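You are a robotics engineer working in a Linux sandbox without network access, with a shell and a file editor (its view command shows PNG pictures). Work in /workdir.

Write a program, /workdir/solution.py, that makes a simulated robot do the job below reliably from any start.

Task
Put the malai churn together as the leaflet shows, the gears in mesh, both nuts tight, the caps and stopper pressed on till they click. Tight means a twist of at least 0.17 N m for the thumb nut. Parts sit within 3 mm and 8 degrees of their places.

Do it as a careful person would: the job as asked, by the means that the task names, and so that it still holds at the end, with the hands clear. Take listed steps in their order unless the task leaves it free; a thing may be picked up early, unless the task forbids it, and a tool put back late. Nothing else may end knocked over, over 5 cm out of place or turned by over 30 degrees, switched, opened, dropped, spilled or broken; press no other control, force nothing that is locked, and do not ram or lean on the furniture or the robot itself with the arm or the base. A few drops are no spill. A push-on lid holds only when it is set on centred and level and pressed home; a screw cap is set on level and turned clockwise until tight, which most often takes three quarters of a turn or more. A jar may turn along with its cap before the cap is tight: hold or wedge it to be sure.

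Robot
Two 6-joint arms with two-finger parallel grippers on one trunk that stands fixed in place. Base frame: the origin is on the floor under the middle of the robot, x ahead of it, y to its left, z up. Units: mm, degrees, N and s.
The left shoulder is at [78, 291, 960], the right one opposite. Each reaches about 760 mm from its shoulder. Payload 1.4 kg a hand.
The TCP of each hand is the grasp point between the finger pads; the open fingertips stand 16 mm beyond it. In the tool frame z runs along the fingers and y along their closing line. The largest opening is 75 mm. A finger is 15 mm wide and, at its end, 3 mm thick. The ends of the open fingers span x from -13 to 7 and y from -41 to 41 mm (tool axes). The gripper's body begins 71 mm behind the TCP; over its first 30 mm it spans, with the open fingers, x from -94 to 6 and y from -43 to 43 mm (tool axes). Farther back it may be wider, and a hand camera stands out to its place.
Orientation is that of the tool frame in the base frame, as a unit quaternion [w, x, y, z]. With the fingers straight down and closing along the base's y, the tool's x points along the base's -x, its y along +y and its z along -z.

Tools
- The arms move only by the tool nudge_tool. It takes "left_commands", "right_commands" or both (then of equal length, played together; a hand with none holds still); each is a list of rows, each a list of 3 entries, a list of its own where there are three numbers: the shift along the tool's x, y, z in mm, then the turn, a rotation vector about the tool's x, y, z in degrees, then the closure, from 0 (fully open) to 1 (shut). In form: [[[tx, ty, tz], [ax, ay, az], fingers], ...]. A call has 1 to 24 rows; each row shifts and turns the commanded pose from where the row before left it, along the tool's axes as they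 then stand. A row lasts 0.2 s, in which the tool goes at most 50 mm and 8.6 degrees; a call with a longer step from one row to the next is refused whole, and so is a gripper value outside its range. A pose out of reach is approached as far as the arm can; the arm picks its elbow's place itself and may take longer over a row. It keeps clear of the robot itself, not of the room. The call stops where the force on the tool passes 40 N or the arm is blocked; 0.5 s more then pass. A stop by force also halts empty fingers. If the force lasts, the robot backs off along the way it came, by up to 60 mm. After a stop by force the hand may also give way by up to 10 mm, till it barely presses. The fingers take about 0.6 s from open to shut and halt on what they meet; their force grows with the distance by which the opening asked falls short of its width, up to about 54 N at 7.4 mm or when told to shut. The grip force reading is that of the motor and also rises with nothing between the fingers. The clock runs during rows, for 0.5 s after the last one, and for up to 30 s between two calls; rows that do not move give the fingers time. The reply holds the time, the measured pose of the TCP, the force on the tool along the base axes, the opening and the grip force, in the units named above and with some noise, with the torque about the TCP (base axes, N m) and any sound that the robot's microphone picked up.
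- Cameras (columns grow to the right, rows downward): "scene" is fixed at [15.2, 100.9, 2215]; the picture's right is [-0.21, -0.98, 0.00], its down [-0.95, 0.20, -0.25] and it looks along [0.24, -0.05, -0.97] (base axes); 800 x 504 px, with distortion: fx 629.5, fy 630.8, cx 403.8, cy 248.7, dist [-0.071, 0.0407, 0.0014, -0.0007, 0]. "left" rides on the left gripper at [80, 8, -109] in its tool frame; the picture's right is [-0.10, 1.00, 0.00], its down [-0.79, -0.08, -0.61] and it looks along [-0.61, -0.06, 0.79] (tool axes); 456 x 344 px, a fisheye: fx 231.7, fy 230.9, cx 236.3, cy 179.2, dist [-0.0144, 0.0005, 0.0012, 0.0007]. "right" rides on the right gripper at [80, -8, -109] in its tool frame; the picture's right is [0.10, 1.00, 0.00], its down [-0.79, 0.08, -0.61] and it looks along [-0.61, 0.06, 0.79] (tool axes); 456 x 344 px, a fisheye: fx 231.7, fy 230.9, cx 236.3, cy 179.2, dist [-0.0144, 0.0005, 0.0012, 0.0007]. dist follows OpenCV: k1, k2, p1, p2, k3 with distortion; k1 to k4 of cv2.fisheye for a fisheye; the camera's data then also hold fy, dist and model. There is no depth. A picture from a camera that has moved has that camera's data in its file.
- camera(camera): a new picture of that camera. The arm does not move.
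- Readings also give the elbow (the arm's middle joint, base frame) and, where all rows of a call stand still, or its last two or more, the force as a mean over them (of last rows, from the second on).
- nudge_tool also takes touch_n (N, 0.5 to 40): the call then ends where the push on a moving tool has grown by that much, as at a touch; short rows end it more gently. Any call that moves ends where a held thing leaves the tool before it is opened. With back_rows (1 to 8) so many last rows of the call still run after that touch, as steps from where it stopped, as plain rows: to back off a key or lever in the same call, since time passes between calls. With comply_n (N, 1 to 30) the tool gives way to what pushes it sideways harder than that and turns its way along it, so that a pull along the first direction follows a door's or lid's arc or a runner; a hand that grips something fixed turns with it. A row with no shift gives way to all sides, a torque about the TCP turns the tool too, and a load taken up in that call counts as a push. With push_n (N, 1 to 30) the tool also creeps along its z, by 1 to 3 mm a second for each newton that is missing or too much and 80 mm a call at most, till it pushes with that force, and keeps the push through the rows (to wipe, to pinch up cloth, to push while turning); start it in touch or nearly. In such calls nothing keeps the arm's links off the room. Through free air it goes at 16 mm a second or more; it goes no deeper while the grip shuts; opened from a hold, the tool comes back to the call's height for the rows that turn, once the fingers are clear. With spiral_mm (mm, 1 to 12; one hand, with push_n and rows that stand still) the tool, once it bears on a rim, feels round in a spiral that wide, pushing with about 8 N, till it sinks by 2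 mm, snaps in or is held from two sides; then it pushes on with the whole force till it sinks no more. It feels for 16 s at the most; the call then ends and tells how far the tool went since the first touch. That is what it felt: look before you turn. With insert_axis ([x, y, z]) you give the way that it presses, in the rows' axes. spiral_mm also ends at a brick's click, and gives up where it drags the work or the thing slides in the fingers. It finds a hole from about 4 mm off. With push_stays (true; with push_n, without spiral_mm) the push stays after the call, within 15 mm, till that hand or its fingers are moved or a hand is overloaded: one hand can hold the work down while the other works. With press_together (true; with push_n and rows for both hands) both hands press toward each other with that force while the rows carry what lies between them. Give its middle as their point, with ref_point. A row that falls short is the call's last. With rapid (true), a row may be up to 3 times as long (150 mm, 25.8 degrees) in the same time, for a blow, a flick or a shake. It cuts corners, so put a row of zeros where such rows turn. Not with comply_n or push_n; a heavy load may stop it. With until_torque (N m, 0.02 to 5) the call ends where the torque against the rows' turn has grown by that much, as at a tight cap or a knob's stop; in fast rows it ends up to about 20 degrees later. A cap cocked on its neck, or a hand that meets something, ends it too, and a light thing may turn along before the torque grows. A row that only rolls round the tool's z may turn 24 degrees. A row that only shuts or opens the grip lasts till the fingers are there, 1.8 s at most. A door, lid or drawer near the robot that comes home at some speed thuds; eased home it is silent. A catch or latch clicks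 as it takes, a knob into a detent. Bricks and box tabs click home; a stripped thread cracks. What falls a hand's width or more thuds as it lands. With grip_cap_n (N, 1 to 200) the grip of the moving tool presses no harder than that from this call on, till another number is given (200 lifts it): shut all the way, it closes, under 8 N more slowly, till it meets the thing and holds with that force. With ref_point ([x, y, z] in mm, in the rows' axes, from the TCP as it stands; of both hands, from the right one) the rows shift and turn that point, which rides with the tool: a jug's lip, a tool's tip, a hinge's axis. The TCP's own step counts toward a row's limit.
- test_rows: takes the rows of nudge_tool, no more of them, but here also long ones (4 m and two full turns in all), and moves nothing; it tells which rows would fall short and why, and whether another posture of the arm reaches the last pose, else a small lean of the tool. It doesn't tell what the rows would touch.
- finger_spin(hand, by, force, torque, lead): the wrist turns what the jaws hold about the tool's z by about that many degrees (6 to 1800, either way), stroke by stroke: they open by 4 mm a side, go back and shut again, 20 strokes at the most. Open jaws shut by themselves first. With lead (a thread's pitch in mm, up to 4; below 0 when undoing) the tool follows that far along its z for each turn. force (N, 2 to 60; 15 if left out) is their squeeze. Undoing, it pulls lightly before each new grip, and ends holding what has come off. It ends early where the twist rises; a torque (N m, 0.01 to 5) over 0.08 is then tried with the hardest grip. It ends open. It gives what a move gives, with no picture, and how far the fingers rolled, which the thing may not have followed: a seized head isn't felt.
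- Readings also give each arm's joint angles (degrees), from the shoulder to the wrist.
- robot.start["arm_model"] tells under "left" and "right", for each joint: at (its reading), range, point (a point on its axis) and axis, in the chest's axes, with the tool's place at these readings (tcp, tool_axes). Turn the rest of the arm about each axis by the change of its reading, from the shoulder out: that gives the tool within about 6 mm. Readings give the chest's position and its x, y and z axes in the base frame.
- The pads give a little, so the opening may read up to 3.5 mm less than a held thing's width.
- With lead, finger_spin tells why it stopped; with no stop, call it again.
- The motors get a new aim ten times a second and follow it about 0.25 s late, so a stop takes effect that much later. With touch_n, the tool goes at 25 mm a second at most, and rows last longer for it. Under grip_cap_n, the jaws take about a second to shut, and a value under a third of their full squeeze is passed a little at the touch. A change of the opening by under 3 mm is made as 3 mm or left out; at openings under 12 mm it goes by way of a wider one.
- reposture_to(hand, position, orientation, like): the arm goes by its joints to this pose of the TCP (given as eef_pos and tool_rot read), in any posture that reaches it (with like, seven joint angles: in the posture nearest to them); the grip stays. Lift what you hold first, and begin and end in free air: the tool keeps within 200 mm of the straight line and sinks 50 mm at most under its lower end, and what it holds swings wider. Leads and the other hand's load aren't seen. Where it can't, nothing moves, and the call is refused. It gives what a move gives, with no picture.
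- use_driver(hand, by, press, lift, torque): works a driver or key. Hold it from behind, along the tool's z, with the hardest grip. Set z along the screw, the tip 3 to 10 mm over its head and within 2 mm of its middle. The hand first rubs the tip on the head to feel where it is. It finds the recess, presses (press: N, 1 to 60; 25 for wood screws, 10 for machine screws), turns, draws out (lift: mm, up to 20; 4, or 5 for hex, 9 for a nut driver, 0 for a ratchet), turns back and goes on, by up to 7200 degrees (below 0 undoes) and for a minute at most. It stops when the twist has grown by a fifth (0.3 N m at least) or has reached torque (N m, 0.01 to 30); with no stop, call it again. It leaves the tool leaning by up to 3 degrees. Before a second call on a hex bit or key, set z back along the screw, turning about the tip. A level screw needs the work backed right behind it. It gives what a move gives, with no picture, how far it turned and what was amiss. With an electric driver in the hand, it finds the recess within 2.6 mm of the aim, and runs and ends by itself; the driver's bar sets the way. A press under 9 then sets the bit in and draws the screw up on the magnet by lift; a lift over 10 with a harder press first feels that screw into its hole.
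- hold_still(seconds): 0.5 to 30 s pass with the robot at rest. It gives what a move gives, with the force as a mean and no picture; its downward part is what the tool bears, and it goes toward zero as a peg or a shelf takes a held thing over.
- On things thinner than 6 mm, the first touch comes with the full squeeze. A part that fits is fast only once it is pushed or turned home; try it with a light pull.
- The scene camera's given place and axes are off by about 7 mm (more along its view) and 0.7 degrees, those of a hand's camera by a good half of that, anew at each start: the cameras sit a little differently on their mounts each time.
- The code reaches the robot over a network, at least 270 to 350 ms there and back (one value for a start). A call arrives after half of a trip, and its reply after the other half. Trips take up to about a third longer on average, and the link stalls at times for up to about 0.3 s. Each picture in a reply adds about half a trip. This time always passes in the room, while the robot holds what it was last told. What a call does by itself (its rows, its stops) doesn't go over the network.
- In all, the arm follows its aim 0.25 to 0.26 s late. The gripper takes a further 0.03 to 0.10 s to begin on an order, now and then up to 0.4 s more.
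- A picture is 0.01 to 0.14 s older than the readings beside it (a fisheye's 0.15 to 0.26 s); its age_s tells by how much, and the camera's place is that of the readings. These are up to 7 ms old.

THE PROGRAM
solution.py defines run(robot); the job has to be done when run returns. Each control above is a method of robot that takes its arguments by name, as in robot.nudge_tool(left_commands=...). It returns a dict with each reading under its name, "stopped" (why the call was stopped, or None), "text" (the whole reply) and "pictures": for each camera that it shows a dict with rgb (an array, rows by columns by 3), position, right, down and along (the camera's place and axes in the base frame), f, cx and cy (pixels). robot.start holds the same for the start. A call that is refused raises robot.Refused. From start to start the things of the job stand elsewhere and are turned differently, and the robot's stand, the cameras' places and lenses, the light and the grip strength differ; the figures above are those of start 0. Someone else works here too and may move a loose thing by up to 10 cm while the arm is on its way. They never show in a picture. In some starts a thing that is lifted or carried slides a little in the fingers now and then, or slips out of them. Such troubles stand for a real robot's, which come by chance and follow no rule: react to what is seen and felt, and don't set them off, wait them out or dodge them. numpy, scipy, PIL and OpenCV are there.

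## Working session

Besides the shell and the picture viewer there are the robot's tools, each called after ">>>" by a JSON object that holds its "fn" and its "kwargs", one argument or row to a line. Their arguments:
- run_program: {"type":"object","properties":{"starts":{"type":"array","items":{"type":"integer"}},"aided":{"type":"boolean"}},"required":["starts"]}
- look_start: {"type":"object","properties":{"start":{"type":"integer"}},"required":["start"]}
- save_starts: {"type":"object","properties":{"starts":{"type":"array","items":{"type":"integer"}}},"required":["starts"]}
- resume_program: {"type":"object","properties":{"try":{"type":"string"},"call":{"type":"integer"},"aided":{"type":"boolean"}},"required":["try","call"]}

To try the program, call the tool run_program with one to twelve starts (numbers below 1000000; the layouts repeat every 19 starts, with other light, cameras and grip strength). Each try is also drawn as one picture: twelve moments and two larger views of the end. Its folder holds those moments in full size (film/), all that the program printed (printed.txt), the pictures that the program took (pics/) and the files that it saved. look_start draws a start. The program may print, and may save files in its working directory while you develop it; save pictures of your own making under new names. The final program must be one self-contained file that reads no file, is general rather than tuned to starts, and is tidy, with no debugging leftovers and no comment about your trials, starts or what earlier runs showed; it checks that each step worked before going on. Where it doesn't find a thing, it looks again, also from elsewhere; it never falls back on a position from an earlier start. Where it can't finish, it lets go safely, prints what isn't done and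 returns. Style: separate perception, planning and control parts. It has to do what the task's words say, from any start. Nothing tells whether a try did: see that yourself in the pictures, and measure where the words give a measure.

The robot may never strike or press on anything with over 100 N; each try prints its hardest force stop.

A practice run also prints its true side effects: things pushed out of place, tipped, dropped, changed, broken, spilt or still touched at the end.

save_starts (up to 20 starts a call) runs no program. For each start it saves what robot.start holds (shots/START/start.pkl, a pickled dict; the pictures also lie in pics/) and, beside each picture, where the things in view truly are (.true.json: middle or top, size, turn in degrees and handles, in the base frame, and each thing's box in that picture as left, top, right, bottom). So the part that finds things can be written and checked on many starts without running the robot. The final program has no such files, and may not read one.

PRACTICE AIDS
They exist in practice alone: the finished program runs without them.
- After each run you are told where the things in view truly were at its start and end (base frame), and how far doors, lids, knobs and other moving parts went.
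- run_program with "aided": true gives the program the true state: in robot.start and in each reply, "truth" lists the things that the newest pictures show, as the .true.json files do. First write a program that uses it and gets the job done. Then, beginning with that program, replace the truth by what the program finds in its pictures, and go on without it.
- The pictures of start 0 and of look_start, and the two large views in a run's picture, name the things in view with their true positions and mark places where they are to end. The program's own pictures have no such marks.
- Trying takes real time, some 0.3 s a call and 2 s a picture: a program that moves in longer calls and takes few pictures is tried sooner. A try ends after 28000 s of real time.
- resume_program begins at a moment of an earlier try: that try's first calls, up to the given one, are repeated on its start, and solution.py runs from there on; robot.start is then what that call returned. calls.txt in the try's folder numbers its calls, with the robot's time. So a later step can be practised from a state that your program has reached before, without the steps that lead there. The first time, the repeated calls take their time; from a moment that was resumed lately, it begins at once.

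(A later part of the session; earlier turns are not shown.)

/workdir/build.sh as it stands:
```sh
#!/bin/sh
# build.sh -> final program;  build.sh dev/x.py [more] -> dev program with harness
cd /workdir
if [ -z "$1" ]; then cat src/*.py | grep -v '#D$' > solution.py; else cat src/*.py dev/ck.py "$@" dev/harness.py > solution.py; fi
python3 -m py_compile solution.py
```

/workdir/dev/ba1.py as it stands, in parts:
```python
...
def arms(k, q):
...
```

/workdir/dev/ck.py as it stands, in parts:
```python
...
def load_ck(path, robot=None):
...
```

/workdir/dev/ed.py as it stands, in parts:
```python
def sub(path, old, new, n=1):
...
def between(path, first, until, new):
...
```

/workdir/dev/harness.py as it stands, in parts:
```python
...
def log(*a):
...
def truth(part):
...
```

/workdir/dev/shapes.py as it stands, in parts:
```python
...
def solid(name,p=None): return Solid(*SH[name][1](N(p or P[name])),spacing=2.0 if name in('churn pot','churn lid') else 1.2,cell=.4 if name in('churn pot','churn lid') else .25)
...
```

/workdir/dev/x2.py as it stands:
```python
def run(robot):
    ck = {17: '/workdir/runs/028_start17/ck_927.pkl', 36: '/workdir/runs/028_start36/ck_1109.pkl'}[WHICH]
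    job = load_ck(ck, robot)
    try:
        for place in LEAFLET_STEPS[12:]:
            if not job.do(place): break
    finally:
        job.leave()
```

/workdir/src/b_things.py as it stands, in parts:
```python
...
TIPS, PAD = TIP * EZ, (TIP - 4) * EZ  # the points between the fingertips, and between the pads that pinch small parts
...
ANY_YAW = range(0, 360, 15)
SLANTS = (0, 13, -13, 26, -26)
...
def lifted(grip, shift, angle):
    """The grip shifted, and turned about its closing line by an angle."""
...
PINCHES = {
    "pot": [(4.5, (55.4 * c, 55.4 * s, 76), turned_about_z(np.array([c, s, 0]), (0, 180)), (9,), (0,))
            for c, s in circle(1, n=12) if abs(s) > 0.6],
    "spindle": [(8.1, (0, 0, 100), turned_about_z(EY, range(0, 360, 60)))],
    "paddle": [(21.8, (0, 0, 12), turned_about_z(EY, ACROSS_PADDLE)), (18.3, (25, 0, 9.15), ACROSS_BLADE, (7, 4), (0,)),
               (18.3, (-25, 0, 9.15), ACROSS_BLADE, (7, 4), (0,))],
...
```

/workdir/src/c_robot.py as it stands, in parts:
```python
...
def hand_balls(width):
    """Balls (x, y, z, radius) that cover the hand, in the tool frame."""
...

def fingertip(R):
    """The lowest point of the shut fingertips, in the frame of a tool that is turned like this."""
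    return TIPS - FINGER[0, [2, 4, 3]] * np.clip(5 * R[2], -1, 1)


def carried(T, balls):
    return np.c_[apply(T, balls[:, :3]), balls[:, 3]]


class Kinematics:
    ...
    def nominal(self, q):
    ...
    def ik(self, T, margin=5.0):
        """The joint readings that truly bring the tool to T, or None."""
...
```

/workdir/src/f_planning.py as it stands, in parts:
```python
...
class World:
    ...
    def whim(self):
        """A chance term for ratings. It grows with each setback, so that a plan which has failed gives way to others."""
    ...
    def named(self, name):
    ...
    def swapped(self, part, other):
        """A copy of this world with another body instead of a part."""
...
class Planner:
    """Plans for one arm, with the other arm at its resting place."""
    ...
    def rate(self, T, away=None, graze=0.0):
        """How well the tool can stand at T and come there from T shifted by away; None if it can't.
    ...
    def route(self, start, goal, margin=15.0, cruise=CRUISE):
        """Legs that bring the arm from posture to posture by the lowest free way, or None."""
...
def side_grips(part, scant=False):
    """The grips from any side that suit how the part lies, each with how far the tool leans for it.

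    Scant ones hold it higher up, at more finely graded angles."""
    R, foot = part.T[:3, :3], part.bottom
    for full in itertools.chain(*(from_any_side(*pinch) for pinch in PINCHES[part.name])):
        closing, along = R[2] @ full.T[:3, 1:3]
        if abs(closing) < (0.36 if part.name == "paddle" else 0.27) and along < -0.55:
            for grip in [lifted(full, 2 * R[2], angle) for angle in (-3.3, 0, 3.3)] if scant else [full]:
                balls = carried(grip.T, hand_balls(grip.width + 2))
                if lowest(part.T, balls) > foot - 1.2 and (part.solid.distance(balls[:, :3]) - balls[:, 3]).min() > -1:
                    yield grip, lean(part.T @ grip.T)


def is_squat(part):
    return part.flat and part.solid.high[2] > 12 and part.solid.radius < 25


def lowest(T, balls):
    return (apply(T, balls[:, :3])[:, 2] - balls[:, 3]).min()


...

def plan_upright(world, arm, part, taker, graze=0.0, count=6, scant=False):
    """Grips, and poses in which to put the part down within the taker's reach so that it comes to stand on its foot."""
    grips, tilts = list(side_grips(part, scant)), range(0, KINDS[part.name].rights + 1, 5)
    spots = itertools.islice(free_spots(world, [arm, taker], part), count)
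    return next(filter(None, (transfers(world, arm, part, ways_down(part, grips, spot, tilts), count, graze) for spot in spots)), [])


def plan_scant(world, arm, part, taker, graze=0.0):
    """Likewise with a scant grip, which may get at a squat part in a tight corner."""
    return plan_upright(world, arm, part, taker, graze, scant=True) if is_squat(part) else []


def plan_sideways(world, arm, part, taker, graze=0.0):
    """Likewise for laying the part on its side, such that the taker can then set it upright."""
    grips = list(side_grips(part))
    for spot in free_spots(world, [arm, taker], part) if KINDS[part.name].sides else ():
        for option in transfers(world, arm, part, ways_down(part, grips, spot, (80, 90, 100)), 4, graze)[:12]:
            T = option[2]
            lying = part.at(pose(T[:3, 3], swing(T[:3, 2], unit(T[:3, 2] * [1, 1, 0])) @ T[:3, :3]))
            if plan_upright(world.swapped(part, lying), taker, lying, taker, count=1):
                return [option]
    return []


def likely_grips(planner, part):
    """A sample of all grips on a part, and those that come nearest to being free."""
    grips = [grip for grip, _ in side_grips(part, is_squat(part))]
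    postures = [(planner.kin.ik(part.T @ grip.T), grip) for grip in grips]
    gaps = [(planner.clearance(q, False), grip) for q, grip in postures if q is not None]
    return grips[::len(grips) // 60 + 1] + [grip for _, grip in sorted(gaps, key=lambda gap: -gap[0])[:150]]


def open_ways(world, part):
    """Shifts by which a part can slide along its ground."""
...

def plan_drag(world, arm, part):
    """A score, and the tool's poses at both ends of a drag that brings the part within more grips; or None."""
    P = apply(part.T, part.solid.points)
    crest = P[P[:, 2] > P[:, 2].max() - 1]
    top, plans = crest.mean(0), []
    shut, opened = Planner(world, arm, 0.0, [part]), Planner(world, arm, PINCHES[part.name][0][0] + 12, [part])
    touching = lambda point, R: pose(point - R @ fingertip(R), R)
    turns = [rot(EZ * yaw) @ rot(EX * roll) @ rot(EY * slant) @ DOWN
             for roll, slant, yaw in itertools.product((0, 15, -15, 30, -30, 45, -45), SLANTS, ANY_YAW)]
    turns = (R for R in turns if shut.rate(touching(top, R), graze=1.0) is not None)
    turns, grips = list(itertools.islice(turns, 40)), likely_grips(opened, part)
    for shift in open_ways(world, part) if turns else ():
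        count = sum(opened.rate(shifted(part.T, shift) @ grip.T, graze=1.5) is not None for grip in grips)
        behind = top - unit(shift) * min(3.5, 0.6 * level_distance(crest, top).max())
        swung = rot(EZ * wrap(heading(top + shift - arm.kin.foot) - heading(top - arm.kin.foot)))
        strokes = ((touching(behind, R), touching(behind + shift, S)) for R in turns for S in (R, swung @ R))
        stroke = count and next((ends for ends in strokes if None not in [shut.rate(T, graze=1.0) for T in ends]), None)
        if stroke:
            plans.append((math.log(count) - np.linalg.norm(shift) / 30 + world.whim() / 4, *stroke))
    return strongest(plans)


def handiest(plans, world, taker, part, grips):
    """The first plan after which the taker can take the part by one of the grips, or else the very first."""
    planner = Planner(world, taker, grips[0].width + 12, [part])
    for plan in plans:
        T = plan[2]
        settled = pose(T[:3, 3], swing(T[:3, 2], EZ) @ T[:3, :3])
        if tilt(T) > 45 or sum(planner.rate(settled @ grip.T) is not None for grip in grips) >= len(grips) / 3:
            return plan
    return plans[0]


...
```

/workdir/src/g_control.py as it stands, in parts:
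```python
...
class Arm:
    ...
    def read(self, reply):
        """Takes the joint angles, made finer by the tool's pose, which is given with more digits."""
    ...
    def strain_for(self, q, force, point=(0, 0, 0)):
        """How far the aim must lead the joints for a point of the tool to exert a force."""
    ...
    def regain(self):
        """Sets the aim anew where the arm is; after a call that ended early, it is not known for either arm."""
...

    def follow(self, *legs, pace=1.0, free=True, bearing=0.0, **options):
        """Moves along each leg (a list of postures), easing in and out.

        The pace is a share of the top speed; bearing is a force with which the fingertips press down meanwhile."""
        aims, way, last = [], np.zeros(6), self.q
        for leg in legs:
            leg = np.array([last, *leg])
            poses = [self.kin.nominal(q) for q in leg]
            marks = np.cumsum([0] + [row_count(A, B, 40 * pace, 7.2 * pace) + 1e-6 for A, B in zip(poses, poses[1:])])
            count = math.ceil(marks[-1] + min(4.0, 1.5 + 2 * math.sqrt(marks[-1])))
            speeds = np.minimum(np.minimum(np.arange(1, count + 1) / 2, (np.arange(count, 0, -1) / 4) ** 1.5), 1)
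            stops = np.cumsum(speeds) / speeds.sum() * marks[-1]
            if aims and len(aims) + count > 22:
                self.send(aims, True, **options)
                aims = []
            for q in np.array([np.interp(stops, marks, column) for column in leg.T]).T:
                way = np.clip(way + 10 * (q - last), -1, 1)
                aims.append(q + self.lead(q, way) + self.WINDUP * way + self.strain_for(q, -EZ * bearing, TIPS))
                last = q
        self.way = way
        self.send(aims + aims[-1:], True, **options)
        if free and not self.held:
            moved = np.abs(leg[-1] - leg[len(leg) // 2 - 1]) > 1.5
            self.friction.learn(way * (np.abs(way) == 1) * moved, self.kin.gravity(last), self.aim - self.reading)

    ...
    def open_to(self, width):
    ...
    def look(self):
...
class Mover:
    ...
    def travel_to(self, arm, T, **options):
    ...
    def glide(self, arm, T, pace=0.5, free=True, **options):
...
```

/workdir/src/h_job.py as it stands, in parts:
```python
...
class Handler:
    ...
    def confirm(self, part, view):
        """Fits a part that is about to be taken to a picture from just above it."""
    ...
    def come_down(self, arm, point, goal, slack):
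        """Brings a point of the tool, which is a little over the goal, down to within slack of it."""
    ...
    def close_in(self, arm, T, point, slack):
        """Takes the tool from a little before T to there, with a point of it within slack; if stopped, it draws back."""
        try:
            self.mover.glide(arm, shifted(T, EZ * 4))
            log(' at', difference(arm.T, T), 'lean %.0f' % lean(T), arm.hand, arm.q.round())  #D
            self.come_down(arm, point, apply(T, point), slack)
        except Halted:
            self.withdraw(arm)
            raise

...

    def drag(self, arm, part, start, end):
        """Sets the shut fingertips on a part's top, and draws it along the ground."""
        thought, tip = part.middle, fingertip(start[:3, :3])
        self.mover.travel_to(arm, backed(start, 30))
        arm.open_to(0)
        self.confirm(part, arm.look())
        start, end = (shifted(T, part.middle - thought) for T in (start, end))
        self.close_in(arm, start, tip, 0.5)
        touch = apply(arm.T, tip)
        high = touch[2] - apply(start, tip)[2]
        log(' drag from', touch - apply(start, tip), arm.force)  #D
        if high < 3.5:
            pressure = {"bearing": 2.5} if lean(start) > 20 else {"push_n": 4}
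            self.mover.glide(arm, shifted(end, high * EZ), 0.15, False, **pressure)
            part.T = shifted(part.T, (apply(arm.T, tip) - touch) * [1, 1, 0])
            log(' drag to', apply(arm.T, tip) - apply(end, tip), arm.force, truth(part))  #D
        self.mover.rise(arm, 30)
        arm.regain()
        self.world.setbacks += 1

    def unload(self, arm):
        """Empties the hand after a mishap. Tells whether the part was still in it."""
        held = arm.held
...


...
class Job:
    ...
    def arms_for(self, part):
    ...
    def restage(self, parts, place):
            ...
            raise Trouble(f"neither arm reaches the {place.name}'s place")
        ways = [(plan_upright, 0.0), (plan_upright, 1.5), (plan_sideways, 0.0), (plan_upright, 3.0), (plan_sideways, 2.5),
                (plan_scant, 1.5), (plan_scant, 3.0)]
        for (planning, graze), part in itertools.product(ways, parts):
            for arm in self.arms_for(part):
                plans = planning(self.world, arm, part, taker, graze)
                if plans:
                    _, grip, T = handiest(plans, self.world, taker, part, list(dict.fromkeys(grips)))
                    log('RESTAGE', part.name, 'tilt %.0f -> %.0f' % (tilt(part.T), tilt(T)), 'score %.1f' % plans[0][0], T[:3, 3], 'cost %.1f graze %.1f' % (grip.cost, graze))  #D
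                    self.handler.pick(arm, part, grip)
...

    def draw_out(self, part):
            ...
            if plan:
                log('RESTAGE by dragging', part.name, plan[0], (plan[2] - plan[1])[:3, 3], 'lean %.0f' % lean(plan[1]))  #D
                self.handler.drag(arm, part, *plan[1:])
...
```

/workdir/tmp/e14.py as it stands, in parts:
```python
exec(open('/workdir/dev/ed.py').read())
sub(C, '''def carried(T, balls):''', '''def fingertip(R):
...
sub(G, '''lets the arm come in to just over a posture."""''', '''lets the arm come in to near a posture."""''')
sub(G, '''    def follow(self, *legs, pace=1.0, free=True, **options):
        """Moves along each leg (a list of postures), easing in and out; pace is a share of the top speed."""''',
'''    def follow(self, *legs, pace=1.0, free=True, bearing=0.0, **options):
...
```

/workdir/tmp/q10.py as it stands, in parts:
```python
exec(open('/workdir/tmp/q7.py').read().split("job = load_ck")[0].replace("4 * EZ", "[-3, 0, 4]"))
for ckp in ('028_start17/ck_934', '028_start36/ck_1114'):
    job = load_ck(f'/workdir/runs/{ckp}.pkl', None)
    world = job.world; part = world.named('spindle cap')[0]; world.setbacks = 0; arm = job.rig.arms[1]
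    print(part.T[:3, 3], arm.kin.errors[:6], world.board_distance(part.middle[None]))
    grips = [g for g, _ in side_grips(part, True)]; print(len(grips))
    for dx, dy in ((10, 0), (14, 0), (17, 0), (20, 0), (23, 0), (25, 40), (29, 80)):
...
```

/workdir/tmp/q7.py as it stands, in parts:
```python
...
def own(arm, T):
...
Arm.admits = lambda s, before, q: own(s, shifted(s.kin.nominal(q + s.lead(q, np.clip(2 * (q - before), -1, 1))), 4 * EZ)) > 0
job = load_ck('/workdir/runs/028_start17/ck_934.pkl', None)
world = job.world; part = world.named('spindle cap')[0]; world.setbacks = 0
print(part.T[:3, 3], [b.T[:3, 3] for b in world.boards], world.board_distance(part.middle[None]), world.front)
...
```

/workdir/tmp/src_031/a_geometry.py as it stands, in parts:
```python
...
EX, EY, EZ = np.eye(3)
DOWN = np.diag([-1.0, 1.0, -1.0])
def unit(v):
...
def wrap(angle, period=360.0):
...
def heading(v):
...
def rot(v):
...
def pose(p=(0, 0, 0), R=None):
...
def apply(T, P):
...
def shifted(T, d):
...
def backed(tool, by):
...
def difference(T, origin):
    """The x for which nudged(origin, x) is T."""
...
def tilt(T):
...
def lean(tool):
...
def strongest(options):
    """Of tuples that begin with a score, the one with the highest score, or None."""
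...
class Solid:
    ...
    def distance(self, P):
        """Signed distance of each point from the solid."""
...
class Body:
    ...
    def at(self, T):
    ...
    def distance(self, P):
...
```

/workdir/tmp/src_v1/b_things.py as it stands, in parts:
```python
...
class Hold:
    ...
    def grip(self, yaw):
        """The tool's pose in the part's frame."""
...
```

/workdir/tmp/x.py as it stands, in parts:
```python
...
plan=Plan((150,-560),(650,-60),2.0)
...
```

```bash
cd /workdir && cat > tmp/e15.py <<'EOF'
exec(open('/workdir/dev/ed.py').read())
sub(G, '''    def follow(self, *legs, pace=1.0, free=True, bearing=0.0, **options):
        """Moves along each leg (a list of postures), easing in and out.

        The pace is a share of the top speed; bearing is a force with which the fingertips press down meanwhile."""''',
'''    def follow(self, *legs, pace=1.0, free=True, **options):
        """Moves along each leg (a list of postures), easing in and out; pace is a share of the top speed."""''')
sub(G, ''' + self.strain_for(q, -EZ * bearing, TIPS))''', ')')
between(C, 'def fingertip(R):', 'def carried(', '')
between(P, 'def is_squat(', 'def lowest(', '')
between(P, 'def plan_scant(', 'def plan_sideways(', '')
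sub(P, '''    Scant ones hold it higher up, at more finely graded angles."""
    R, foot = part.T[:3, :3], part.bottom
''', '''    Scant ones, for tight corners, come at more finely graded angles, and hold a standing part higher up."""
    R, foot, lift = part.T[:3, :3], part.bottom, 2 * (part.flat and part.solid.high[2] > 12)
''')
sub(P, 'lifted(full, 2 * R[2], angle)', 'lifted(full, lift * R[2], angle)')
sub(P, 'def plan_upright(world, arm, part, taker, graze=0.0, count=6, scant=False):', 'def plan_upright(world, arm, part, taker, graze=0.0, scant=False, count=6):')
sub(P, '''def plan_sideways(world, arm, part, taker, graze=0.0):''', '''def plan_sideways(world, arm, part, taker, graze=0.0, scant=False):''')
sub(P, '''    grips = list(side_grips(part))
    for spot''', '''    grips = list(side_grips(part, scant))
    for spot''')
sub(P, 'side_grips(part, is_squat(part))]', 'side_grips(part, True)]')
between(P, 'def plan_drag(', 'def handiest(', '''def on_top(part, R, way):
    """The tool's pose, turned by R, with the shut fingertips on a low part; None if that is no way to move it."""
    P = apply(part.T, part.solid.points)
    top = P[P[:, 2] > P[:, 2].max() - 1].mean(0)
    return pose(top - R @ TIPS, R) if top[2] < part.bottom + 9 and lean(pose(R=R)) < 32 else None


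def behind(part, R, way, gap=4.0):
    """Likewise with the fingertips a gap behind the part's foot; None if they would meet it higher up and tip it over."""
    tips = carried(pose(R=R), hand_balls(0.0))
    bottom = lowest(np.eye(4), tips)
    low = tips[tips[:, 2] < bottom + 6]
    reach = low[:, :3] @ way + low[:, 3]
    front = low[reach > reach.max() - 1, :3].mean(0)
    depth = ((part.middle - apply(part.T, part.solid.points)) @ way).max()
    xy = part.middle - front - way * (depth + gap + reach.max() - front @ way)
    T = pose([*xy[:2], part.bottom + 1.5 - bottom], R)
    balls = carried(T, hand_balls(0.0))
    return T if (part.distance(balls[:, :3]) - balls[:, 3]).min() > gap - 1 else None


def plan_drag(world, arm, part):
    """A move along the ground that brings a part within more grips: its score, the stance, and the tool's poses; or None."""
    shut, opened = Planner(world, arm, 0.0, [part]), Planner(world, arm, PINCHES[part.name][0][0] + 12, [part])
    turns = [rot(EZ * yaw) @ rot(EX * roll) @ rot(EY * slant) @ DOWN
             for roll, slant, yaw in itertools.product((0, 15, -15, 30, -30, 45, -45), SLANTS, ANY_YAW)]
    turns = (R for R in turns if shut.rate(pose(part.middle + 5 * EZ - R @ TIPS, R), graze=1.0) is not None)
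    turns, grips, plans = list(itertools.islice(turns, 60)), likely_grips(opened, part), []
    for shift in open_ways(world, part) if turns else ():
        count = sum(opened.rate(shifted(part.T, shift) @ grip.T, graze=1.5) is not None for grip in grips)
        way, foot = unit(shift), arm.kin.foot
        swung = rot(EZ * wrap(heading(part.middle + shift - foot) - heading(part.middle - foot)))
        for stance, R, turn in itertools.product((on_top, behind), turns, (np.eye(3), swung)) if count else ():
            start, end = stance(part, R, way), stance(part.at(shifted(part.T, shift + 4 * way * (stance is behind))), turn @ R, way)
            if all(T is not None and shut.rate(T, graze=1.0) is not None for T in (start, end)):
                plans.append((math.log(count) - np.linalg.norm(shift) / 30 + world.whim() / 4, stance, start, end))
                break
    return strongest(plans)


''')
between(J, '''    def drag(self''', '''    def unload(''', '''    def drag(self, arm, part, stance, start, end):
        """Moves a part along the ground with the shut fingertips, which are on top of it or behind it."""
        mover, thought = self.mover, part.middle
        mover.travel_to(arm, backed(start, 30))
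        arm.open_to(0)
        self.confirm(part, arm.look())
        start, end = (shifted(T, part.middle - thought) for T in (start, end))
        self.close_in(arm, start, TIPS, 0.5 if stance is on_top else None)
        miss = apply(arm.T, TIPS) - apply(start, TIPS)
        log(' drag from', miss, arm.force)  #D
        if miss[2] < 3.5:
            mover.glide(arm, end, 0.15, False, **({"push_n": 4} if stance is on_top else {}))
            part.T = shifted(part.T, (apply(arm.T, TIPS) - apply(start, TIPS)) * [1, 1, 0])
            log(' drag to', apply(arm.T, TIPS) - apply(end, TIPS), arm.force, truth(part))  #D
        mover.glide(arm, shifted(backed(arm.T, 30), 4 * unit(start[:3, 3] - end[:3, 3]) * (stance is behind)), 0.3, False)
        arm.regain()
        self.world.setbacks += 1

''')
sub(J, '''        """Takes the tool from a little before T to there, with a point of it within slack; if stopped, it draws back."""
        try:
            self.mover.glide(arm, shifted(T, EZ * 4))
            log(' at', difference(arm.T, T), 'lean %.0f' % lean(T), arm.hand, arm.q.round())  #D
            self.come_down(arm, point, apply(T, point), slack)
''', '''        """Takes the tool from a little before T to there, a point of it finely if there is a slack. If stopped, it draws back."""
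        try:
            self.mover.glide(arm, shifted(T, EZ * 4) if slack else T)
            log(' at', difference(arm.T, T), 'lean %.0f' % lean(T), arm.hand, arm.q.round())  #D
            if slack:
                self.come_down(arm, point, apply(T, point), slack)
''')
between(J, '''        ways = [(plan_upright, 0.0)''', '''                if plans:''', '''        ways = [(plan_upright, 0.0), (plan_upright, 1.5), (plan_sideways, 0.0), (plan_upright, 3.0), (plan_sideways, 2.5),
                (plan_upright, 1.5, True), (plan_upright, 3.0, True), (plan_sideways, 3.0, True)]
        for (planning, *leeway), part in itertools.product(ways, parts):
            for arm in self.arms_for(part):
                plans = planning(self.world, arm, part, taker, *leeway)
''')
sub(J, "'cost %.1f graze %.1f' % (grip.cost, graze))", "'cost %.1f' % grip.cost, leeway)")
sub(J, "(plan[2] - plan[1])[:3, 3], 'lean %.0f' % lean(plan[1]))", "plan[1].__name__, (plan[3] - plan[2])[:3, 3], 'lean %.0f' % lean(plan[2]))")
EOF
python3 tmp/e15.py && ./build.sh dev/none.py && python3 dev/names.py; cat > tmp/q11.py <<'EOF'
exec(open('/workdir/tmp/q7.py').read().split("job = load_ck")[0].replace("4 * EZ", "[-3, 0, 4]"))
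import glob
ring = [f for f in glob.glob('/workdir/runs/028_*/log.txt') if 'dragging' in open(f).read()][0]
ckr = [l for l in open(ring) if '===== ring' in l][0].split()[4]
for ckp, name in (('028_start17/ck_927', 'spindle cap'), ('028_start36/ck_1109', 'spindle cap'), (ring.split('/')[-2] + '/' + ckr, 'ring')):
    job = load_ck(f'/workdir/runs/{ckp}.pkl', None)
    world = job.world; part = world.named(name)[0]; world.setbacks = 0; arm = job.rig.arms[1]
    t = time.time(); plan = plan_drag(world, arm, part)
    print(ckp, part.T[:3, 3], time.time() - t)
    if plan:
        s, st, A, Bb = plan; print(s, st.__name__, apply(A, TIPS), apply(Bb, TIPS), lean(A), A[:3, :3].T.round(2).tolist(), arm.kin.ik(A), own(arm, arm.kin.nominal(arm.kin.ik(A))))
        P = Planner(world, arm, 0.0)
        print('route', P.route(arm.q, arm.kin.ik(backed(A, 30))) is not None)
        b = carried(A, hand_balls(0)); d = part.distance(b[:, :3]) - b[:, 3]; print(np.c_[b[np.argsort(d)[:5]], np.sort(d)[:5]])
job = load_ck('/workdir/runs/028_start17/ck_927.pkl', None); world = job.world; part = world.named('spindle cap')[0]; arm = job.rig.arms[1]
for label, T, flat in (('inverted', pose([186, -180, 755.1], rot(EX * 180)), True), ('lying radial', pose([172, -170, 748], rot(EY * 90)), False), ('lying 30', pose([172, -170, 748], rot(EZ * 25) @ rot(EY * 90)), False)):
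    p = part.at(T); p.flat = flat; W = world.swapped(part, p)
    for f in (plan_upright, plan_sideways):
        t = time.time(); plans = f(W, arm, p, arm, 3.0, True); print(label, f.__name__, len(plans), '%.0f s' % (time.time() - t), plans and (lean(p.T @ plans[0][1].T), tilt(plans[0][2]), lean(plans[0][2] @ plans[0][1].T)))
EOF
time python3 tmp/q11.py
```

```text
unused local reach rasterise
unused local at slopes
unused local xy ridges
unused local crest ridges
unused local side mask_robot
unused local z mask_robot
unused local inner mask_robot
unused local outer mask_robot
unused local z0 past_cargo
unused local z1 past_cargo
unused local a table_colour
unused local b table_colour
unused local pinch best_shifted
unused local shifts see_held
unused local shift follow_nut
unused local inward raised
unused local outward stroke
unused local slant stroke
unused local lift side_grips
unused local cost transfers
unused local options plan_pot
unused local stops follow
unused local rest dip
unused local rest press
unused local pressing press
unused local aim press
unused local spread confirm
unused globals ['load_ck']
unused methods/attrs ['folder', 'persistent_id', 'reducer_override', 'persistent_load']
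unknown attrs ['BytesIO', 'DISABLE', 'LINE', 'Pickler', 'Unpickler', '__code__', '__dict__', '__module__', '_getframe', 'as_matrix', 'as_quat', 'co_filename', 'co_name', 'co_qualname', 'decompress', 'dirname', 'events', 'f_code', 'f_locals', 'format_exc', 'from_matrix', 'from_quat', 'getrusage', 'getvalue', 'glob', 'monitoring', 'path', 'process_time', 'register_callback', 'ru_maxrss', 'set_events', 'suppress', 'test_rows', 'time', 'use_tool_id', 'write']
028_start17/ck_927 [ 166.41 -161.1   739.99] 11.005529642105103
028_start36/ck_1109 [ 166.53 -161.96  739.93] 10.857031345367432
028_start12/ck_408 [ 212.09 -369.74  739.87] 6.849241018295288
1.492216416693005 on_top [ 212.09 -369.74  743.6 ] [ 212.09 -449.74  743.6 ] 19.751153849476026 [[-0.65, -0.73, 0.22], [-0.68, 0.68, 0.26], [-0.34, 0.02, -0.94]] [-10.72  27.3  136.83  34.21  91.68 -54.57] 13.299666064706912
route True
[[ 216.96 -367.01  743.29    1.78   -2.03]
 [ 214.85 -364.9   744.09    1.78   -1.56]
 [ 218.92 -365.83  744.75    1.95   -1.08]
 [ 217.7  -367.2   745.16    1.95   -0.67]
 [ 215.75 -368.38  743.7     1.78   -0.28]]
inverted plan_upright 0 4 s []
inverted plan_sideways 1 3 s (33.29999999999998, 100.0, 46.69999999999999)
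lying radial plan_upright 30 1 s (36.69999999999999, 19.999999999999993, 33.29999999999998)
lying radial plan_sideways 1 1 s (36.69999999999999, 80.0, 26.69999999999999)
lying 30 plan_upright 0 1 s []
lying 30 plan_sideways 0 2 s []
real	0m41.790s
user	0m41.686s
sys	0m0.284s
```

```bash
cd /workdir; ls; wc -l src/*; cat build.sh; cat tmp/q11.py; ls runs | tail -20
```

```text
__pycache__
build.sh
dev
pics
runs
shots
solution.py
src
start0
tmp
   290 src/a_geometry.py
   205 src/b_things.py
   145 src/c_robot.py
   342 src/d_perception.py
   448 src/e_survey.py
   417 src/f_planning.py
   348 src/g_control.py
   714 src/h_job.py
  2909 total
#!/bin/sh
# build.sh -> final program;  build.sh dev/x.py [more] -> dev program with harness
cd /workdir
if [ -z "$1" ]; then cat src/*.py | grep -v '#D$' > solution.py; else cat src/*.py dev/ck.py "$@" dev/harness.py > solution.py; fi
python3 -m py_compile solution.py
exec(open('/workdir/tmp/q7.py').read().split("job = load_ck")[0].replace("4 * EZ", "[-3, 0, 4]"))
import glob
ring = [f for f in glob.glob('/workdir/runs/028_*/log.txt') if 'dragging' in open(f).read()][0]
ckr = [l for l in open(ring) if '===== ring' in l][0].split()[4]
for ckp, name in (('028_start17/ck_927', 'spindle cap'), ('028_start36/ck_1109', 'spindle cap'), (ring.split('/')[-2] + '/' + ckr, 'ring')):
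    job = load_ck(f'/workdir/runs/{ckp}.pkl', None)
    world = job.world; part = world.named(name)[0]; world.setbacks = 0; arm = job.rig.arms[1]
    t = time.time(); plan = plan_drag(world, arm, part)
    print(ckp, part.T[:3, 3], time.time() - t)
    if plan:
        s, st, A, Bb = plan; print(s, st.__name__, apply(A, TIPS), apply(Bb, TIPS), lean(A), A[:3, :3].T.round(2).tolist(), arm.kin.ik(A), own(arm, arm.kin.nominal(arm.kin.ik(A))))
        P = Planner(world, arm, 0.0)
        print('route', P.route(arm.q, arm.kin.ik(backed(A, 30))) is not None)
        b = carried(A, hand_balls(0)); d = part.distance(b[:, :3]) - b[:, 3]; print(np.c_[b[np.argsort(d)[:5]], np.sort(d)[:5]])
job = load_ck('/workdir/runs/028_start17/ck_927.pkl', None); world = job.world; part = world.named('spindle cap')[0]; arm = job.rig.arms[1]
for label, T, flat in (('inverted', pose([186, -180, 755.1], rot(EX * 180)), True), ('lying radial', pose([172, -170, 748], rot(EY * 90)), False), ('lying 30', pose([172, -170, 748], rot(EZ * 25) @ rot(EY * 90)), False)):
    p = part.at(T); p.flat = flat; W = world.swapped(part, p)
    for f in (plan_upright, plan_sideways):
        t = time.time(); plans = f(W, arm, p, arm, 3.0, True); print(label, f.__name__, len(plans), '%.0f s' % (time.time() - t), plans and (lean(p.T @ plans[0][1].T), tilt(plans[0][2]), lean(plans[0][2] @ plans[0][1].T)))
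027_start28
027_start29
027_start34
028_start12
028_start17
028_start21
028_start24
028_start27
028_start28
028_start30
028_start32
028_start33
028_start35
028_start36
028_start42
029_start17
030_start17
031_start17
032_start0
033_start17
```

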